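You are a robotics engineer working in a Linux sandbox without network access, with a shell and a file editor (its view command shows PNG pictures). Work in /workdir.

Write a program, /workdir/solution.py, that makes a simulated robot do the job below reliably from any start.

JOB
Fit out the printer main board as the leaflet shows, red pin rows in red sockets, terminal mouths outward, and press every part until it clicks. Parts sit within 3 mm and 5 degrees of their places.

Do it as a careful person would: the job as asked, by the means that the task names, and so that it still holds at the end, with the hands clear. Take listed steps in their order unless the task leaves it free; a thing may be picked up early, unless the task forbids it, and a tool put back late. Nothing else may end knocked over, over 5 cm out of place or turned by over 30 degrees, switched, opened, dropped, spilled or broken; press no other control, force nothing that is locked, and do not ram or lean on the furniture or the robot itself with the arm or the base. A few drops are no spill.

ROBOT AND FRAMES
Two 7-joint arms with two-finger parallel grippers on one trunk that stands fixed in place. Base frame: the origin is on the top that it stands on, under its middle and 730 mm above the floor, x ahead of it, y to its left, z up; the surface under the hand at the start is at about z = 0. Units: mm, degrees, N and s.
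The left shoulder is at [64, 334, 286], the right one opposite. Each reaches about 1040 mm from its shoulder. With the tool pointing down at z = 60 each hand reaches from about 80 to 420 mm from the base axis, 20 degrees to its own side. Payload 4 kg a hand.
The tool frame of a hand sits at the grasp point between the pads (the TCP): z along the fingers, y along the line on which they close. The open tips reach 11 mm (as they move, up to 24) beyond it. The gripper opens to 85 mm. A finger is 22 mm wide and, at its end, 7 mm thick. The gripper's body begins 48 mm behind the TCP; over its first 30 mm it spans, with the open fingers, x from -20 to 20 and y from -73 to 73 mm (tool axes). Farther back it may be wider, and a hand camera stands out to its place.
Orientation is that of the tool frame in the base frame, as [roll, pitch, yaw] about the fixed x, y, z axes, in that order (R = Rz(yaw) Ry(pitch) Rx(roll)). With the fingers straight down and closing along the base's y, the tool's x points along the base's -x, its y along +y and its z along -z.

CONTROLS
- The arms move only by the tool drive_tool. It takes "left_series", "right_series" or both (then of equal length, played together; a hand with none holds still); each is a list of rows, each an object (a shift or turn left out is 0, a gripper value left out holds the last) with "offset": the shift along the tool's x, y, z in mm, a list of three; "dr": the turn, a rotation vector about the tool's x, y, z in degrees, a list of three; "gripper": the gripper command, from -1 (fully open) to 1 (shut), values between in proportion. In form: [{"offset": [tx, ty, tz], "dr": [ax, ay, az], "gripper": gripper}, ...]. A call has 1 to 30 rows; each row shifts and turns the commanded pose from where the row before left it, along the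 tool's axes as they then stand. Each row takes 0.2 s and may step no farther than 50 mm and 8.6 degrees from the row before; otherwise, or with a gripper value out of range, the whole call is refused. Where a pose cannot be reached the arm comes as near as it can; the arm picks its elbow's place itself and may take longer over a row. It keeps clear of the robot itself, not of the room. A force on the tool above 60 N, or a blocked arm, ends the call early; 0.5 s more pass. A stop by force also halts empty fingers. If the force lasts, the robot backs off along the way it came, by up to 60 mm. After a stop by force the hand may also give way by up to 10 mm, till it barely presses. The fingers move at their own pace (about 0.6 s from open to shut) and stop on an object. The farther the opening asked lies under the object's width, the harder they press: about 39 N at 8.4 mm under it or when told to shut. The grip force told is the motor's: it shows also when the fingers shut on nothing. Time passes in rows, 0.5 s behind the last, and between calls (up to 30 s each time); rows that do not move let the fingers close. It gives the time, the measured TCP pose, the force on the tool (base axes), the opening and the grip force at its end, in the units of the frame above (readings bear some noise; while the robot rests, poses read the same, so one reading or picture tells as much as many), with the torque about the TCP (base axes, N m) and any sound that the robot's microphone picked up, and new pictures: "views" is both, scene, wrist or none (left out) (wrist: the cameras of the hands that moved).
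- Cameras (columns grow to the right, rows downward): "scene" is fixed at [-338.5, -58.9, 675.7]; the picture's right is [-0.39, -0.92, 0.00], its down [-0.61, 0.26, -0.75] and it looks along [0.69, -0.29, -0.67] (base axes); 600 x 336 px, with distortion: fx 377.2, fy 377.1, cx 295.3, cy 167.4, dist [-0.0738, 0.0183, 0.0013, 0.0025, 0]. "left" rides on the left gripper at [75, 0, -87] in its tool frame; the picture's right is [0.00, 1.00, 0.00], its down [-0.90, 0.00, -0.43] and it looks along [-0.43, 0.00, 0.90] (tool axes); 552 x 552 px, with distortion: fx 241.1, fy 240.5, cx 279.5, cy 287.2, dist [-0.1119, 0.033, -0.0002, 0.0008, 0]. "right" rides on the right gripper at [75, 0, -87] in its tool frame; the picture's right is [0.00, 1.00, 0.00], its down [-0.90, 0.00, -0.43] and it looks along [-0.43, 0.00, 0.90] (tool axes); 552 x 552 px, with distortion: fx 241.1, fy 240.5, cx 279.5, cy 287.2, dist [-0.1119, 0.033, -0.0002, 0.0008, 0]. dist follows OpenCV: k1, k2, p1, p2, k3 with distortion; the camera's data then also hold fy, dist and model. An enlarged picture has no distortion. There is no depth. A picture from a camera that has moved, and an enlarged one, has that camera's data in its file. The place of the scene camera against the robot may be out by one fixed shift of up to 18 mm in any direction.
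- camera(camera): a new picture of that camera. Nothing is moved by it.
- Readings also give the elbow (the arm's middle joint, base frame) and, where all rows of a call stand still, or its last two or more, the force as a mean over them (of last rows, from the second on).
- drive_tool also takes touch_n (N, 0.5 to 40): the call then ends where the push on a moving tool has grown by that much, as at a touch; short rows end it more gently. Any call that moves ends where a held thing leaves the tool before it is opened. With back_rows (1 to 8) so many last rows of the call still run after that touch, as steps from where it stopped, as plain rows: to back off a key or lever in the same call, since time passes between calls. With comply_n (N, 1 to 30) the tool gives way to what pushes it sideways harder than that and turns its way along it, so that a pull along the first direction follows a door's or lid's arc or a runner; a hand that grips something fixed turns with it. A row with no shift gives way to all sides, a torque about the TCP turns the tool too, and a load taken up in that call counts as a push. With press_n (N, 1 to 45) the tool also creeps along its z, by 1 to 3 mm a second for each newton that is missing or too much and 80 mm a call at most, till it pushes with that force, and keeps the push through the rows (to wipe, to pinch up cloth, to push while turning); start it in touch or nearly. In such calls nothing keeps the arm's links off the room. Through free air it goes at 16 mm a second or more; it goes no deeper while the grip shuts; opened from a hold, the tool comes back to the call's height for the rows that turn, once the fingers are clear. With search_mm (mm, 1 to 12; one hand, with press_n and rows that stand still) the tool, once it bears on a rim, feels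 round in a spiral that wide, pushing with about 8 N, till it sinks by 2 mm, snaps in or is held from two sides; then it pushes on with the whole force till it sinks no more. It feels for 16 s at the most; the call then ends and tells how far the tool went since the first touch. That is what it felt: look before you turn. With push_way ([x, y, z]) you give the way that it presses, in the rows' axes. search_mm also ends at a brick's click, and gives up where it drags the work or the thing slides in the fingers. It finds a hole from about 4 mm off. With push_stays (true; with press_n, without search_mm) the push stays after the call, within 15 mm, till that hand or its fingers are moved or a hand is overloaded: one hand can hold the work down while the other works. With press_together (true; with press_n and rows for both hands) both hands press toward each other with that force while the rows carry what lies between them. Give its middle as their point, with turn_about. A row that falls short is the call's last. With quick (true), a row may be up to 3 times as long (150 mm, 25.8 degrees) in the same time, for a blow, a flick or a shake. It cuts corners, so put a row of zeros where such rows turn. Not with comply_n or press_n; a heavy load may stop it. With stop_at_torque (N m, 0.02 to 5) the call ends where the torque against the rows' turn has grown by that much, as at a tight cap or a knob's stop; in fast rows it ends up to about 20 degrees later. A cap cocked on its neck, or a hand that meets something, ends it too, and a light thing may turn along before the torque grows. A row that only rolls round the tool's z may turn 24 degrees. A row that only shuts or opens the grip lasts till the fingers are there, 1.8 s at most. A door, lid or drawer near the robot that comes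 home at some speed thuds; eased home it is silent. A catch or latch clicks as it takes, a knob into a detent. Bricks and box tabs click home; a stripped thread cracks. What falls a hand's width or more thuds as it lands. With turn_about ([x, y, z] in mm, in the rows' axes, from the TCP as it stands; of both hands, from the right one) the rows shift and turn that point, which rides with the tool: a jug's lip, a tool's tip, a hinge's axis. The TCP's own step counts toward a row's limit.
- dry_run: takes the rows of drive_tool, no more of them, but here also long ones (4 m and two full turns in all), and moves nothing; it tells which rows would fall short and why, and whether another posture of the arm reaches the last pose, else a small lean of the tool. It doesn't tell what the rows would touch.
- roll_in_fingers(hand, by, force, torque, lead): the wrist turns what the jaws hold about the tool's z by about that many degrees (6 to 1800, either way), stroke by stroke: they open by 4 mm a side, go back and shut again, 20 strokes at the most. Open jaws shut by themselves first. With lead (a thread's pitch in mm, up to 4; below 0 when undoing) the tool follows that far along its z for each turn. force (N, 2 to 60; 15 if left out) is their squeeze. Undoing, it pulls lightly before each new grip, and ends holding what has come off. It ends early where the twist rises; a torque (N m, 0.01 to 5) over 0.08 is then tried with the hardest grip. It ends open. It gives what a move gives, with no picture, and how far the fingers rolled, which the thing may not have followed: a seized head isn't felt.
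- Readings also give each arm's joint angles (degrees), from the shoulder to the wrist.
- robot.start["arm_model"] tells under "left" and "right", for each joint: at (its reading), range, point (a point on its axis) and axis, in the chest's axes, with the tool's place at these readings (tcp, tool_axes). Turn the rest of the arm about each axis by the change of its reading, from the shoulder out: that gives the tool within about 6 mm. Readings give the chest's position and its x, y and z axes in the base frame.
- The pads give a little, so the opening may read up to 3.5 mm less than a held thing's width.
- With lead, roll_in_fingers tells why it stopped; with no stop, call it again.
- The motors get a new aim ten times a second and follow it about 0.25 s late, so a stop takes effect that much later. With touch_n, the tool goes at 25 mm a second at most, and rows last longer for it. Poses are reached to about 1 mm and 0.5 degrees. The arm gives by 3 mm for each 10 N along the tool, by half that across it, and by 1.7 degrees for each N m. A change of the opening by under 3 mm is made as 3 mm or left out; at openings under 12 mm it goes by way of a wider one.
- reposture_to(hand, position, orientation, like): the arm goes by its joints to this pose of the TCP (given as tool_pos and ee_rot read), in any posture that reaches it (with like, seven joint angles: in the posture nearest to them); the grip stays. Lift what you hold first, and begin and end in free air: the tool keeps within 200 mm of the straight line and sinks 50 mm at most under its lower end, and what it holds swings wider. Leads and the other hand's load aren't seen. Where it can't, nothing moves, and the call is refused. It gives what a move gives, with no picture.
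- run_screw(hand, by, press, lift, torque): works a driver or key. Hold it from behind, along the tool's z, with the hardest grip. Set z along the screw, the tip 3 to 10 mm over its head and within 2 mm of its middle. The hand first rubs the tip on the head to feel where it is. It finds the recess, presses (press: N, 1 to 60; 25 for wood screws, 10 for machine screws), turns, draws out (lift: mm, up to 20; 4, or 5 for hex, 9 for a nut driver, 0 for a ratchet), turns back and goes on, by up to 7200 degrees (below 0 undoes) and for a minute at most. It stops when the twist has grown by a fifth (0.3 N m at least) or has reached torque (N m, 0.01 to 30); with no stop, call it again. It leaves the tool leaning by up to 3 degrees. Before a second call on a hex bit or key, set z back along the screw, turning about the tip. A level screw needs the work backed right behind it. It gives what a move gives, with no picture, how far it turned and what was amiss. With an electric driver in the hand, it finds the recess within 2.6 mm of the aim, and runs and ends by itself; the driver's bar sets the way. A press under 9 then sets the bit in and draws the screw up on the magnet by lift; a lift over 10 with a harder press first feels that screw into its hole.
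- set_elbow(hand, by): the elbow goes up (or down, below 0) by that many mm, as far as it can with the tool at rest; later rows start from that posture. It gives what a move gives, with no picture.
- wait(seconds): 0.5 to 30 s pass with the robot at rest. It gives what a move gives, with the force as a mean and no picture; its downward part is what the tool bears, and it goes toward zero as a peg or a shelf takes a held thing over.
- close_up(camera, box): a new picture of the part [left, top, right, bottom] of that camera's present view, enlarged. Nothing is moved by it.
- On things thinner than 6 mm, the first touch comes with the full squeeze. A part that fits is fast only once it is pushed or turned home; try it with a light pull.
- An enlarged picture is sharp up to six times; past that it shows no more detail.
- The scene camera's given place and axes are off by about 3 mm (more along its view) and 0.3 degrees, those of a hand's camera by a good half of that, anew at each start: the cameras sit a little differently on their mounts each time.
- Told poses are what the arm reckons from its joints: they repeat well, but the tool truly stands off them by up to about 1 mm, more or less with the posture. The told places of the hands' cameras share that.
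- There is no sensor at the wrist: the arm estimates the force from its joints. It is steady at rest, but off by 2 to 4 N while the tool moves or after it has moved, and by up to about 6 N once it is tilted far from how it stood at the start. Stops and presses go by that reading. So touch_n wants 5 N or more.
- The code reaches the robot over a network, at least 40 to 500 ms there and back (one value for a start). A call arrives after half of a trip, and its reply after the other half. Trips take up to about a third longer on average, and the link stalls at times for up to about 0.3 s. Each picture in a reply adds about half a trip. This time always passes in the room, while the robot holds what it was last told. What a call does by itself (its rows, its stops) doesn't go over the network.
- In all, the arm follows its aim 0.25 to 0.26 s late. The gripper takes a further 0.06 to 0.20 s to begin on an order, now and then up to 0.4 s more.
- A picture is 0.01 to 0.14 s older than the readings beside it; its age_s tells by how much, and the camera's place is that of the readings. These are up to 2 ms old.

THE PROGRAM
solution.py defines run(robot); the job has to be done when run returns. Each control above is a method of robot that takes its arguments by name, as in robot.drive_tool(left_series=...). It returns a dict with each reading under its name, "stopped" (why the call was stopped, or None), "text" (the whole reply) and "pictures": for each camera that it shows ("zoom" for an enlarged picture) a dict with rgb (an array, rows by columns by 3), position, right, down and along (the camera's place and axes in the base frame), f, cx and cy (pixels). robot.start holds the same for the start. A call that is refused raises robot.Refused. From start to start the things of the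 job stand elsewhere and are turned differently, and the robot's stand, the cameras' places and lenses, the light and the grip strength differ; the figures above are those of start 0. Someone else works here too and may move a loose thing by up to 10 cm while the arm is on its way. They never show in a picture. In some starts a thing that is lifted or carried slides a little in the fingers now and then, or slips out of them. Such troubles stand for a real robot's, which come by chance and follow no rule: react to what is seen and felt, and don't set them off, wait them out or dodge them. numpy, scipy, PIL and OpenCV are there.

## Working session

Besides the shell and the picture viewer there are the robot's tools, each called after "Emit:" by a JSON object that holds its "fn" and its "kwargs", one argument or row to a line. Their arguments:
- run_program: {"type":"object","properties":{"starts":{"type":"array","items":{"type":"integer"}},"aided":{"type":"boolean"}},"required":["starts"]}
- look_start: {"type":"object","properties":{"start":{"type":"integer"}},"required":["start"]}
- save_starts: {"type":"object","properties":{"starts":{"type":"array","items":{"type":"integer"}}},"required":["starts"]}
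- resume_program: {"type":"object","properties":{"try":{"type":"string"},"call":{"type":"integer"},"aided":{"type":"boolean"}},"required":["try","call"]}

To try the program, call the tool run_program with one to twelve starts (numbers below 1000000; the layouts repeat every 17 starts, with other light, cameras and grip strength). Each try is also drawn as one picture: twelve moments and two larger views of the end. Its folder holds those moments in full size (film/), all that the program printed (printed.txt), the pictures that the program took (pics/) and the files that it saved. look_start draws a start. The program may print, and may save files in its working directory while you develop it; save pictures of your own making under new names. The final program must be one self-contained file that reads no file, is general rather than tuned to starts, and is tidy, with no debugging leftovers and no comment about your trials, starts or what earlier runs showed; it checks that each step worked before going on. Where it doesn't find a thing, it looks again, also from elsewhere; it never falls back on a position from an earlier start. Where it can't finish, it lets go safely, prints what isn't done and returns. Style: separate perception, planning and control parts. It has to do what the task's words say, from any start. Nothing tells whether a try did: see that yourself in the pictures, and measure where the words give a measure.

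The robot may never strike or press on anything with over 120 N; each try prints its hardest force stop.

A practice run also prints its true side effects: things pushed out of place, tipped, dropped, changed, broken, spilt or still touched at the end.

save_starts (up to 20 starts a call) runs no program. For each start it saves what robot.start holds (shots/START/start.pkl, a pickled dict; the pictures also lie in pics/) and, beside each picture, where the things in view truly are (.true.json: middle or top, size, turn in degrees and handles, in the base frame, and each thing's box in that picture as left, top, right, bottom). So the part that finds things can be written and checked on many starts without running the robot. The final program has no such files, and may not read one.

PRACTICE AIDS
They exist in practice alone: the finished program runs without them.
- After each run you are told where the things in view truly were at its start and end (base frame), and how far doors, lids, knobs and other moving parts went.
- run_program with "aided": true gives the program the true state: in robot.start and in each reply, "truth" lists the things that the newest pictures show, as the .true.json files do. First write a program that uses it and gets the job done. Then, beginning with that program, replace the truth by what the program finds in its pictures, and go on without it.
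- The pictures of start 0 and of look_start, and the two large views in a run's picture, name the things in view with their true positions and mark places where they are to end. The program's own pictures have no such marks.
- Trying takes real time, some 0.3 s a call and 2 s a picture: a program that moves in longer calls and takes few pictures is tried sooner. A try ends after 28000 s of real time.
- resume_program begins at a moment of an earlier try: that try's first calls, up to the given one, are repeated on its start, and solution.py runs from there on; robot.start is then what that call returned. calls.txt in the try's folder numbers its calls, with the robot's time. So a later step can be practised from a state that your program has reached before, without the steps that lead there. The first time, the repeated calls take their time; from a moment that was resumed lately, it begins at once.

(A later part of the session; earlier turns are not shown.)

Emit:
{"fn": "run_program", "kwargs": {
  "starts": [2,11,15,4,0,6,16,13,9,14,1,7],
  "aided": true
}}

```text
start 2: the program ran to its end; ended at 354 s after 148 calls; force stops 0; side effects: none; picture: runs/021_start2/film.png
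truly, at the start (base frame, mm): printer main board middle [263.0, -249.0, 39.0], turned -45.0 degrees; stepper driver middle [156.0, -158.0, 19.0], turned -132.0 degrees; stepper driver middle [253.0, -85.0, 12.0], turned 45.0 degrees; stepper driver middle [222.0, -134.0, 19.0], turned -164.0 degrees; stepper driver middle [152.0, -77.0, 19.0], turned -147.0 degrees; stepper driver middle [174.0, -123.0, 19.0], turned -86.0 degrees; radio module middle [301.0, -151.0, 19.0], turned 123.0 degrees; board fuse middle [412.0, -314.0, 14.0], turned -123.0 degrees; board fuse middle [230.0, -418.0, 2.0], turned 38.0 degrees; terminal block middle [416.0, -233.0, 11.0], turned 153.0 degrees; terminal block middle [247.0, -381.0, 19.0], turned 76.0 degrees; fan bridge middle [81.0, -180.0, 26.0], turned -45.0 degrees; driver fan middle [150.0, -313.0, 17.0], turned 145.0 degrees; main board leaflet middle [437.0, -79.0, 133.0], turned -48.0 degrees; small work board middle [248.0, -247.0, 11.0], turned -45.0 degrees
truly, at the end (base frame, mm): printer main board middle [265.0, -250.0, 39.0], turned -46.0 degrees; stepper driver middle [156.0, -159.0, 19.0], turned -132.0 degrees; stepper driver middle [253.0, -84.0, 12.0], turned 45.0 degrees; stepper driver middle [222.0, -135.0, 19.0], turned -164.0 degrees; stepper driver middle [152.0, -77.0, 19.0], turned -147.0 degrees; stepper driver middle [174.0, -123.0, 19.0], turned -86.0 degrees; radio module middle [301.0, -151.0, 19.0], turned 123.0 degrees; board fuse middle [412.0, -315.0, 14.0], turned -123.0 degrees; board fuse middle [266.0, -279.0, 33.0], turned -46.0 degrees; terminal block middle [416.0, -233.0, 11.0], turned 153.0 degrees; terminal block middle [277.0, -311.0, 34.0], turned -45.0 degrees; fan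 bridge middle [282.0, -233.0, 61.0], turned -46.0 degrees; driver fan middle [282.0, -233.0, 68.0], turned -136.0 degrees; main board leaflet middle [437.0, -79.0, 133.0], turned -48.0 degrees
Not fitted: stepper driver, stepper driver, stepper driver, stepper driver, stepper driver, radio module, red fuse, green terminal.
layout 2 calls 146 t 354 cpu 27 real 1068

start 11: the program ran to its end; ended at 506 s after 223 calls; force stops 0; side effects: none; picture: runs/021_start11/film.png
truly, at the start (base frame, mm): printer main board middle [279.0, -194.0, 39.0], turned 133.0 degrees; stepper driver middle [144.0, 36.0, 9.0], turned 67.0 degrees; stepper driver middle [137.0, -27.0, 19.0], turned -58.0 degrees; stepper driver middle [184.0, -115.0, 19.0], turned 0.0 degrees; stepper driver middle [124.0, -134.0, 19.0], turned -46.0 degrees; stepper driver middle [175.0, -44.0, 19.0], turned -124.0 degrees; radio module middle [165.0, -279.0, 19.0], turned 30.0 degrees; board fuse middle [204.0, -256.0, 14.0], turned 31.0 degrees; board fuse middle [207.0, -382.0, 2.0], turned -158.0 degrees; terminal block middle [226.0, -337.0, 19.0], turned -75.0 degrees; terminal block middle [332.0, -293.0, 19.0], turned 30.0 degrees; fan bridge middle [81.0, -180.0, 26.0], turned -45.0 degrees; driver fan middle [233.0, -439.0, 7.0], turned -176.0 degrees; main board leaflet middle [457.0, -101.0, 133.0], turned -45.0 degrees; small work board middle [248.0, -247.0, 11.0], turned -45.0 degrees
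truly, at the end (base frame, mm): printer main board middle [279.0, -195.0, 39.0], turned 133.0 degrees; stepper driver middle [144.0, 36.0, 9.0], turned 67.0 degrees; stepper driver middle [137.0, -27.0, 19.0], turned -58.0 degrees; stepper driver middle [184.0, -115.0, 19.0], turned 0.0 degrees; stepper driver middle [175.0, -45.0, 19.0], turned -124.0 degrees; radio module middle [165.0, -279.0, 19.0], turned 30.0 degrees; board fuse middle [204.0, -256.0, 14.0], turned 31.0 degrees; board fuse middle [196.0, -397.0, 2.0], turned -156.0 degrees; terminal block middle [226.0, -337.0, 19.0], turned -75.0 degrees; terminal block middle [269.0, -133.0, 34.0], turned 132.0 degrees; fan bridge middle [262.0, -211.0, 61.0], turned -48.0 degrees; driver fan middle [262.0, -211.0, 68.0], turned -137.0 degrees; main board leaflet middle [457.0, -101.0, 133.0], turned -45.0 degrees
Setback: the yellow fuse did not come along with the finger tips.
Setback: the yellow fuse did not come along with the finger tips.
Not fitted: stepper driver, stepper driver, stepper driver, stepper driver, stepper driver, radio module, red fuse, yellow fuse, green terminal.
layout 11 calls 222 t 506 cpu 118 real 1489

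start 15: the program ran to its end; ended at 427 s after 188 calls; force stops 0; side effects: none; picture: runs/021_start15/film.png
truly, at the start (base frame, mm): printer main board middle [263.0, -249.0, 39.0], turned -45.0 degrees; stepper driver middle [111.0, -40.0, 19.0], turned -4.0 degrees; stepper driver middle [159.0, 20.0, 7.0], turned 13.0 degrees; stepper driver middle [275.0, -112.0, 11.0], turned 44.0 degrees; stepper driver middle [174.0, -104.0, 19.0], turned 37.0 degrees; stepper driver middle [86.0, -87.0, 19.0], turned -55.0 degrees; radio module middle [173.0, -41.0, 19.0], turned 116.0 degrees; board fuse middle [401.0, -226.0, 2.0], turned 20.0 degrees; board fuse middle [366.0, -372.0, 14.0], turned 20.0 degrees; terminal block middle [341.0, -200.0, 19.0], turned 104.0 degrees; terminal block middle [217.0, -434.0, 7.0], turned -83.0 degrees; fan bridge middle [81.0, -180.0, 26.0], turned -45.0 degrees; driver fan middle [280.0, -482.0, 7.0], turned 18.0 degrees; main board leaflet middle [510.0, -177.0, 133.0], turned -46.0 degrees
truly, at the end (base frame, mm): printer main board middle [263.0, -249.0, 39.0], turned -45.0 degrees; stepper driver middle [111.0, -40.0, 19.0], turned -4.0 degrees; stepper driver middle [274.0, -112.0, 11.0], turned 45.0 degrees; stepper driver middle [86.0, -87.0, 19.0], turned -55.0 degrees; board fuse middle [247.0, -259.0, 33.0], turned 135.0 degrees; board fuse middle [366.0, -372.0, 14.0], turned 20.0 degrees; terminal block middle [241.0, -283.0, 34.0], turned -45.0 degrees; terminal block middle [217.0, -434.0, 7.0], turned -83.0 degrees; fan bridge middle [280.0, -232.0, 61.0], turned -45.0 degrees; driver fan middle [280.0, -232.0, 68.0], turned 45.0 degrees
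Setback: the red fuse did not come along with the finger tips.
Setback: the red fuse did not come along with the finger tips.
Setback: the red fuse did not come along with the finger tips.
Setback: the right arm did not get to where it should.
Not fitted: stepper driver, stepper driver, stepper driver, stepper driver, stepper driver, radio module, yellow fuse, orange terminal.
layout 15 calls 185 t 427 cpu 37 real 1219

start 4: the program ran to its end; ended at 1426 s after 624 calls; force stops 0; side effects: none; picture: runs/021_start4/film.png
truly, at the start (base frame, mm): printer main board middle [256.0, -239.0, 39.0], turned -46.0 degrees; stepper driver middle [110.0, -28.0, 19.0], turned -165.0 degrees; stepper driver middle [167.0, -50.0, 19.0], turned 5.0 degrees; stepper driver middle [159.0, 48.0, 7.0], turned 102.0 degrees; stepper driver middle [15.0, -179.0, 11.0], turned 80.0 degrees; stepper driver middle [-17.0, -148.0, 12.0], turned -137.0 degrees; radio module middle [106.0, -96.0, 19.0], turned -117.0 degrees; board fuse middle [406.0, -305.0, 14.0], turned -63.0 degrees; board fuse middle [339.0, -319.0, 14.0], turned 60.0 degrees; terminal block middle [250.0, -350.0, 19.0], turned -146.0 degrees; terminal block middle [371.0, -248.0, 19.0], turned -117.0 degrees; fan bridge middle [76.0, -168.0, 26.0], turned -46.0 degrees; driver fan middle [260.0, -435.0, 15.0], turned -32.0 degrees; main board leaflet middle [437.0, -77.0, 133.0], turned -43.0 degrees
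truly, at the end (base frame, mm): printer main board middle [256.0, -242.0, 39.0], turned -46.0 degrees; stepper driver middle [109.0, -28.0, 19.0], turned -165.0 degrees; stepper driver middle [167.0, -50.0, 19.0], turned 5.0 degrees; stepper driver middle [159.0, 48.0, 7.0], turned 102.0 degrees; stepper driver middle [14.0, -179.0, 11.0], turned 80.0 degrees; stepper driver middle [-17.0, -150.0, 7.0], turned 17.0 degrees; radio module middle [106.0, -96.0, 19.0], turned -117.0 degrees; board fuse middle [239.0, -251.0, 33.0], turned -46.0 degrees; board fuse middle [274.0, -258.0, 24.0], turned -35.0 degrees; terminal block middle [250.0, -350.0, 19.0], turned -146.0 degrees; terminal block middle [371.0, -248.0, 19.0], turned -117.0 degrees; fan bridge middle [76.0, -168.0, 26.0], turned -46.0 degrees; driver fan middle [260.0, -435.0, 15.0], turned -33.0 degrees; main board leaflet middle [437.0, -77.0, 133.0], turned -43.0 degrees
Setback: the red fuse is not where it was.
Setback: the red fuse is not where it was.
Setback: the yellow fuse did not stay in its seat.
Setback: no yellow fuse shows.
Setback: no yellow fuse shows.
Setback: no yellow fuse shows.
Setback: no yellow fuse shows.
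Setback: no yellow fuse shows.
Setback: no yellow fuse shows.
(place, radius), self.other(arm)
                  ~~~~~~~~^^^^^^^^^^^^^^^
  File "/workdir/dev/lib.py", line 2241, in look
    picture = self.link.call("close_up", camera=self.name, box=box)["pictures"]["zoom"]
              ~~~~~~~~~~~~~~^^^^^^^^^^^^^^^^^^^^^^^^^^^^^^^^^^^^^^^
  File "/workdir/dev/log.py", line 12, in call2
    r=call(c,**k); s.n+=1
  File "/workdir/dev/log.py", line 28, in call2
    if time.time()-s.t0>s.limit: s.limit=1e9; raise TimeoutError('real time limit')
                                              ^^^^^^^^^^^^^^^^^^^^^^^^^^^^^^^^^^^^^
TimeoutError: real time limit

Not fitted: stepper driver, stepper driver, stepper driver, stepper driver, stepper driver, radio module, yellow fuse, green terminal, orange terminal, fan bridge, fan.
layout 4 calls 621 t 1426 cpu 168 real 3623

start 0: the program ran to its end; ended at 430 s after 200 calls; force stops 0; side effects: none; picture: runs/021_start0/film.png
truly, at the start (base frame, mm): printer main board middle [263.0, -249.0, 39.0], turned -45.0 degrees; stepper driver middle [228.0, -79.0, 19.0], turned -162.0 degrees; stepper driver middle [211.0, -18.0, 7.0], turned -24.0 degrees; stepper driver middle [209.0, -110.0, 23.0], turned -45.0 degrees; stepper driver middle [35.0, -202.0, 11.0], turned 105.0 degrees; stepper driver middle [169.0, 15.0, 11.0], turned 43.0 degrees; radio module middle [105.0, -28.0, 19.0], turned -9.0 degrees; board fuse middle [205.0, -341.0, 14.0], turned -173.0 degrees; board fuse middle [327.0, -176.0, 14.0], turned 143.0 degrees; terminal block middle [303.0, -386.0, 19.0], turned 43.0 degrees; terminal block middle [339.0, -335.0, 19.0], turned -79.0 degrees; fan bridge middle [81.0,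 -180.0, 26.0], turned -45.0 degrees; driver fan middle [227.0, -397.0, 15.0], turned -52.0 degrees; main board leaflet middle [470.0, -93.0, 133.0], turned -50.0 degrees; small work board middle [247.0, -247.0, 11.0], turned -45.0 degrees
truly, at the end (base frame, mm): printer main board middle [264.0, -250.0, 39.0], turned -45.0 degrees; stepper driver middle [228.0, -80.0, 19.0], turned -162.0 degrees; stepper driver middle [211.0, -18.0, 7.0], turned -24.0 degrees; stepper driver middle [209.0, -110.0, 23.0], turned -45.0 degrees; stepper driver middle [35.0, -202.0, 11.0], turned 105.0 degrees; stepper driver middle [169.0, 15.0, 11.0], turned 43.0 degrees; radio module middle [105.0, -28.0, 19.0], turned -9.0 degrees; board fuse middle [205.0, -342.0, 14.0], turned -174.0 degrees; board fuse middle [266.0, -280.0, 33.0], turned -45.0 degrees; terminal block middle [241.0, -284.0, 34.0], turned -45.0 degrees; terminal block middle [276.0, -311.0, 34.0], turned -46.0 degrees; fan bridge middle [281.0, -234.0, 61.0], turned -45.0 degrees; driver fan middle [281.0, -234.0, 68.0], turned 45.0 degrees; main board leaflet middle [470.0, -93.0, 133.0], turned -50.0 degrees
Setback: the fan is not where it was.
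Not fitted: stepper driver, stepper driver, stepper driver, stepper driver, stepper driver, radio module, red fuse.
layout 0 calls 197 t 430 cpu 30 real 1263

start 6: the program ran to its end; ended at 470 s after 198 calls; force stops 0; side effects: none; picture: runs/021_start6/film.png
truly, at the start (base frame, mm): printer main board middle [263.0, -249.0, 39.0], turned -45.0 degrees; stepper driver middle [139.0, -290.0, 19.0], turned 81.0 degrees; stepper driver middle [176.0, -67.0, 19.0], turned -75.0 degrees; stepper driver middle [143.0, -147.0, 19.0], turned -57.0 degrees; stepper driver middle [276.0, -131.0, 19.0], turned 54.0 degrees; radio module middle [183.0, -120.0, 19.0], turned -59.0 degrees; board fuse middle [399.0, -353.0, 14.0], turned -160.0 degrees; board fuse middle [343.0, -171.0, 2.0], turned 116.0 degrees; terminal block middle [262.0, -426.0, 14.0], turned 100.0 degrees; terminal block middle [230.0, -356.0, 19.0], turned -29.0 degrees; fan bridge middle [81.0, -180.0, 26.0], turned -45.0 degrees; driver fan middle [357.0, -326.0, 19.0], turned 63.0 degrees; main board leaflet middle [445.0, -79.0, 133.0], turned -49.0 degrees; small work board middle [247.0, -247.0, 11.0], turned -45.0 degrees
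truly, at the end (base frame, mm): printer main board middle [263.0, -249.0, 39.0], turned -45.0 degrees; stepper driver middle [139.0, -291.0, 19.0], turned 81.0 degrees; stepper driver middle [176.0, -67.0, 19.0], turned -75.0 degrees; stepper driver middle [143.0, -147.0, 19.0], turned -57.0 degrees; stepper driver middle [277.0, -131.0, 19.0], turned 53.0 degrees; radio module middle [183.0, -120.0, 19.0], turned -59.0 degrees; board fuse middle [399.0, -354.0, 14.0], turned -160.0 degrees; board fuse middle [265.0, -278.0, 33.0], turned -45.0 degrees; terminal block middle [240.0, -283.0, 34.0], turned -45.0 degrees; terminal block middle [275.0, -310.0, 34.0], turned -45.0 degrees; fan bridge middle [280.0, -232.0, 61.0], turned -45.0 degrees; driver fan middle [280.0, -232.0, 68.0], turned 135.0 degrees; main board leaflet middle [445.0, -79.0, 133.0], turned -49.0 degrees
Setback: the right arm did not get to where it should.
Setback: the fan bridge has slid in the fingers.
Not fitted: stepper driver, stepper driver, stepper driver, stepper driver, stepper driver, radio module, red fuse.
layout 6 calls 195 t 470 cpu 24 real 1396

start 16: the program ran to its end; ended at 607 s after 291 calls; force stops 0; side effects: none; picture: runs/021_start16/film.png
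truly, at the start (base frame, mm): printer main board middle [203.0, -421.0, 33.0], turned 134.0 degrees; stepper driver middle [178.0, -31.0, 19.0], turned -152.0 degrees; stepper driver middle [105.0, -57.0, 19.0], turned -8.0 degrees; stepper driver middle [142.0, -74.0, 19.0], turned -147.0 degrees; stepper driver middle [252.0, -126.0, 19.0], turned -34.0 degrees; stepper driver middle [139.0, 45.0, 9.0], turned 112.0 degrees; radio module middle [207.0, -177.0, 19.0], turned -122.0 degrees; board fuse middle [372.0, -324.0, 14.0], turned -54.0 degrees; board fuse middle [334.0, -239.0, 14.0], turned 125.0 degrees; terminal block middle [228.0, -281.0, 19.0], turned 39.0 degrees; terminal block middle [469.0, -299.0, 12.0], turned 32.0 degrees; fan bridge middle [81.0, -180.0, 26.0], turned -45.0 degrees; driver fan middle [302.0, -366.0, 19.0], turned -107.0 degrees; main board leaflet middle [443.0, -95.0, 133.0], turned -45.0 degrees
truly, at the end (base frame, mm): printer main board middle [204.0, -421.0, 33.0], turned 134.0 degrees; stepper driver middle [179.0, -31.0, 19.0], turned -152.0 degrees; stepper driver middle [104.0, -58.0, 19.0], turned -8.0 degrees; stepper driver middle [141.0, -75.0, 19.0], turned -147.0 degrees; stepper driver middle [250.0, -126.0, 19.0], turned -34.0 degrees; stepper driver middle [139.0, 45.0, 9.0], turned 112.0 degrees; radio module middle [206.0, -177.0, 19.0], turned -122.0 degrees; board fuse middle [373.0, -325.0, 14.0], turned -54.0 degrees; board fuse middle [202.0, -392.0, 30.0], turned 134.0 degrees; terminal block middle [227.0, -388.0, 33.0], turned 134.0 degrees; terminal block middle [192.0, -360.0, 33.0], turned 135.0 degrees; fan bridge middle [184.0, -440.0, 52.0], turned -46.0 degrees; driver fan middle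 [184.0, -440.0, 60.0], turned -137.0 degrees; main board leaflet middle [443.0, -94.0, 133.0], turned -45.0 degrees
Setback: there is no room to put the green terminal as it is held.
Not fitted: stepper driver, stepper driver, stepper driver, stepper driver, stepper driver, radio module, red fuse.
layout 16 calls 285 t 607 cpu 64 real 1788

start 13: the program ran to its end; ended at 419 s after 196 calls; force stops 0; side effects: none; picture: runs/021_start13/film.png
truly, at the start (base frame, mm): printer main board middle [234.0, -451.0, 33.0], turned -41.0 degrees; stepper driver middle [165.0, 12.0, 11.0], turned 44.0 degrees; stepper driver middle [303.0, -151.0, 19.0], turned 64.0 degrees; stepper driver middle [178.0, -263.0, 19.0], turned -67.0 degrees; stepper driver middle [60.0, -223.0, 11.0], turned 98.0 degrees; radio module middle [215.0, -92.0, 19.0], turned -78.0 degrees; board fuse middle [250.0, -308.0, 14.0], turned -102.0 degrees; board fuse middle [320.0, -243.0, 14.0], turned -39.0 degrees; terminal block middle [368.0, -256.0, 19.0], turned 2.0 degrees; terminal block middle [165.0, -344.0, 7.0], turned -177.0 degrees; fan bridge middle [85.0, -176.0, 26.0], turned -45.0 degrees; driver fan middle [293.0, -370.0, 19.0], turned -145.0 degrees; main board leaflet middle [422.0, -82.0, 133.0], turned -46.0 degrees; small work board middle [251.0, -244.0, 11.0], turned -45.0 degrees
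truly, at the end (base frame, mm): printer main board middle [233.0, -449.0, 33.0], turned -41.0 degrees; stepper driver middle [168.0, 14.0, 7.0], turned -135.0 degrees; stepper driver middle [309.0, -140.0, 11.0], turned 45.0 degrees; stepper driver middle [178.0, -263.0, 19.0], turned -67.0 degrees; radio module middle [215.0, -92.0, 19.0], turned -78.0 degrees; board fuse middle [250.0, -308.0, 14.0], turned -102.0 degrees; board fuse middle [320.0, -243.0, 14.0], turned -39.0 degrees; terminal block middle [213.0, -484.0, 24.0], turned -41.0 degrees; terminal block middle [250.0, -509.0, 25.0], turned -42.0 degrees; fan bridge middle [247.0, -433.0, 58.0], turned -42.0 degrees; driver fan middle [246.0, -434.0, 65.0], turned 138.0 degrees; main board leaflet middle [422.0, -82.0, 133.0], turned -46.0 degrees
Setback: the green terminal is not in the fingers as it should be.
Not fitted: stepper driver, stepper driver, stepper driver, stepper driver, stepper driver, radio module, red fuse, yellow fuse.
layout 13 calls 193 t 419 cpu 31 real 1143

start 9: the program ran to its end; ended at 274 s after 142 calls; force stops 0; side effects: none; picture: runs/021_start9/film.png
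truly, at the start (base frame, mm): printer main board middle [263.0, -249.0, 39.0], turned -45.0 degrees; stepper driver middle [133.0, -66.0, 19.0], turned 25.0 degrees; stepper driver middle [155.0, -43.0, 19.0], turned 134.0 degrees; stepper driver middle [288.0, -139.0, 19.0], turned -94.0 degrees; stepper driver middle [96.0, -113.0, 19.0], turned 154.0 degrees; stepper driver middle [171.0, 24.0, 7.0], turned 8.0 degrees; radio module middle [163.0, -156.0, 19.0], turned -45.0 degrees; board fuse middle [255.0, -401.0, 14.0], turned -11.0 degrees; board fuse middle [161.0, -356.0, 2.0], turned -98.0 degrees; terminal block middle [448.0, -307.0, 19.0], turned 171.0 degrees; terminal block middle [201.0, -337.0, 19.0], turned -176.0 degrees; fan bridge middle [81.0, -180.0, 26.0], turned -45.0 degrees; driver fan middle [339.0, -368.0, 19.0], turned -131.0 degrees; main board leaflet middle [390.0, -11.0, 133.0], turned -39.0 degrees
truly, at the end (base frame, mm): printer main board middle [265.0, -249.0, 39.0], turned -46.0 degrees; stepper driver middle [133.0, -66.0, 19.0], turned 25.0 degrees; stepper driver middle [155.0, -43.0, 19.0], turned 134.0 degrees; stepper driver middle [289.0, -139.0, 19.0], turned -94.0 degrees; stepper driver middle [96.0, -113.0, 19.0], turned 154.0 degrees; stepper driver middle [171.0, 24.0, 7.0], turned 8.0 degrees; radio module middle [163.0, -156.0, 19.0], turned -45.0 degrees; board fuse middle [255.0, -401.0, 14.0], turned -11.0 degrees; board fuse middle [161.0, -356.0, 2.0], turned -98.0 degrees; terminal block middle [242.0, -283.0, 34.0], turned -46.0 degrees; terminal block middle [277.0, -310.0, 34.0], turned -46.0 degrees; fan bridge middle [282.0, -232.0, 61.0], turned -46.0 degrees; driver fan middle [282.0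, -232.0, 68.0], turned -136.0 degrees; main board leaflet middle [390.0, -11.0, 133.0], turned -39.0 degrees
Not fitted: stepper driver, stepper driver, stepper driver, stepper driver, stepper driver, radio module, red fuse, yellow fuse.
layout 9 calls 138 t 274 cpu 17 real 845

start 14: the program ran to its end; ended at 546 s after 238 calls; force stops 0; side effects: none; picture: runs/021_start14/film.png
truly, at the start (base frame, mm): printer main board middle [298.0, -229.0, 39.0], turned -45.0 degrees; stepper driver middle [167.0, 35.0, 13.0], turned 135.0 degrees; stepper driver middle [189.0, -266.0, 19.0], turned 165.0 degrees; stepper driver middle [187.0, -11.0, 19.0], turned -20.0 degrees; stepper driver middle [247.0, -59.0, 19.0], turned -143.0 degrees; stepper driver middle [311.0, -72.0, 7.0], turned 46.0 degrees; radio module middle [198.0, -136.0, 19.0], turned -45.0 degrees; board fuse middle [353.0, -334.0, 14.0], turned 105.0 degrees; board fuse middle [230.0, -292.0, 14.0], turned 153.0 degrees; terminal block middle [374.0, -181.0, 19.0], turned -107.0 degrees; terminal block middle [214.0, -357.0, 7.0], turned 166.0 degrees; fan bridge middle [116.0, -160.0, 26.0], turned -45.0 degrees; driver fan middle [261.0, -393.0, 14.0], turned -76.0 degrees; main board leaflet middle [490.0, -90.0, 133.0], turned -43.0 degrees; small work board middle [282.0, -228.0, 11.0], turned -45.0 degrees
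truly, at the end (base frame, mm): printer main board middle [299.0, -231.0, 39.0], turned -45.0 degrees; stepper driver middle [166.0, 36.0, 12.0], turned 135.0 degrees; stepper driver middle [189.0, -266.0, 19.0], turned 165.0 degrees; stepper driver middle [187.0, -12.0, 19.0], turned -20.0 degrees; stepper driver middle [247.0, -59.0, 19.0], turned -143.0 degrees; stepper driver middle [311.0, -72.0, 7.0], turned 46.0 degrees; radio module middle [201.0, -141.0, 19.0], turned -55.0 degrees; board fuse middle [353.0, -334.0, 14.0], turned 105.0 degrees; board fuse middle [301.0, -260.0, 33.0], turned -45.0 degrees; terminal block middle [276.0, -265.0, 34.0], turned -45.0 degrees; terminal block middle [311.0, -292.0, 34.0], turned -45.0 degrees; fan bridge middle [316.0, -214.0, 61.0], turned -45.0 degrees; driver fan middle [316.0, -214.0, 68.0], turned -45.0 degrees; main board leaflet middle [490.0, -90.0, 133.0], turned -43.0 degrees
Setback: the green terminal has slid in the fingers.
Setback: the fingers did not close on the green terminal.
Not fitted: stepper driver, stepper driver, stepper driver, stepper driver, stepper driver, radio module, red fuse.
layout 14 calls 237 t 546 cpu 36 real 1580

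start 1: the program ran to its end; ended at 250 s after 117 calls; force stops 0; side effects: none; picture: runs/021_start1/film.png
truly, at the start (base frame, mm): printer main board middle [263.0, -249.0, 39.0], turned -45.0 degrees; stepper driver middle [160.0, -295.0, 19.0], turned -112.0 degrees; stepper driver middle [90.0, -81.0, 19.0], turned 109.0 degrees; stepper driver middle [183.0, -9.0, 11.0], turned 34.0 degrees; stepper driver middle [288.0, -144.0, 19.0], turned 103.0 degrees; stepper driver middle [234.0, -95.0, 19.0], turned -78.0 degrees; radio module middle [216.0, -134.0, 19.0], turned -135.0 degrees; board fuse middle [445.0, -253.0, 2.0], turned -31.0 degrees; board fuse middle [393.0, -329.0, 14.0], turned -134.0 degrees; terminal block middle [209.0, -350.0, 19.0], turned -18.0 degrees; terminal block middle [352.0, -223.0, 19.0], turned -87.0 degrees; fan bridge middle [81.0, -180.0, 26.0], turned -45.0 degrees; driver fan middle [277.0, -406.0, 19.0], turned -94.0 degrees; main board leaflet middle [420.0, -48.0, 133.0], turned -50.0 degrees; small work board middle [248.0, -247.0, 11.0], turned -45.0 degrees
truly, at the end (base frame, mm): printer main board middle [263.0, -248.0, 39.0], turned -45.0 degrees; stepper driver middle [160.0, -296.0, 19.0], turned -112.0 degrees; stepper driver middle [183.0, -9.0, 11.0], turned 34.0 degrees; stepper driver middle [288.0, -144.0, 19.0], turned 103.0 degrees; stepper driver middle [234.0, -96.0, 19.0], turned -78.0 degrees; radio module middle [216.0, -134.0, 19.0], turned -135.0 degrees; board fuse middle [445.0, -253.0, 2.0], turned -31.0 degrees; board fuse middle [393.0, -329.0, 14.0], turned -134.0 degrees; terminal block middle [241.0, -282.0, 34.0], turned -45.0 degrees; terminal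 block middle [276.0, -309.0, 34.0], turned -45.0 degrees; fan bridge middle [280.0, -231.0, 61.0], turned 135.0 degrees; driver fan middle [280.0, -231.0, 68.0], turned -45.0 degrees; main board leaflet middle [420.0, -48.0, 133.0], turned -50.0 degrees
Not fitted: stepper driver, stepper driver, stepper driver, stepper driver, stepper driver, radio module, red fuse, yellow fuse.
layout 1 calls 115 t 250 cpu 17 real 749

start 7: the program ran to its end; ended at 391 s after 160 calls; force stops 0; side effects: none; picture: runs/021_start7/film.png
truly, at the start (base frame, mm): printer main board middle [272.0, -236.0, 39.0], turned -45.0 degrees; stepper driver middle [148.0, -138.0, 19.0], turned 54.0 degrees; stepper driver middle [93.0, -251.0, 9.0], turned -32.0 degrees; stepper driver middle [131.0, 21.0, 11.0], turned -96.0 degrees; stepper driver middle [179.0, -56.0, 19.0], turned -156.0 degrees; radio module middle [241.0, -94.0, 19.0], turned -147.0 degrees; board fuse middle [341.0, -185.0, 14.0], turned -78.0 degrees; board fuse middle [375.0, -346.0, 14.0], turned 115.0 degrees; terminal block middle [165.0, -365.0, 7.0], turned -85.0 degrees; terminal block middle [206.0, -412.0, 7.0], turned 28.0 degrees; fan bridge middle [90.0, -168.0, 26.0], turned -45.0 degrees; driver fan middle [244.0, -354.0, 19.0], turned -25.0 degrees; main board leaflet middle [435.0, -53.0, 133.0], turned -38.0 degrees; small work board middle [256.0, -234.0, 11.0], turned -45.0 degrees
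truly, at the end (base frame, mm): printer main board middle [272.0, -237.0, 39.0], turned -45.0 degrees; stepper driver middle [93.0, -251.0, 9.0], turned -32.0 degrees; board fuse middle [341.0, -185.0, 14.0], turned -78.0 degrees; board fuse middle [375.0, -346.0, 14.0], turned 115.0 degrees; terminal block middle [249.0, -271.0, 34.0], turned -45.0 degrees; terminal block middle [285.0, -298.0, 34.0], turned -44.0 degrees; fan bridge middle [289.0, -220.0, 61.0], turned 135.0 degrees; driver fan middle [289.0, -220.0, 68.0], turned 45.0 degrees; main board leaflet middle [435.0, -53.0, 133.0], turned -38.0 degrees
Setback: the right arm did not get to where it should.
Setback: no free way for the left arm.
Setback: no free way for the left arm.
Setback: no free way for the left arm.
Setback: no free way for the left arm.
Not fitted: stepper driver, stepper driver, stepper driver, stepper driver, stepper driver, radio module, red fuse, yellow fuse.
layout 7 calls 158 t 391 cpu 52 real 1084
```

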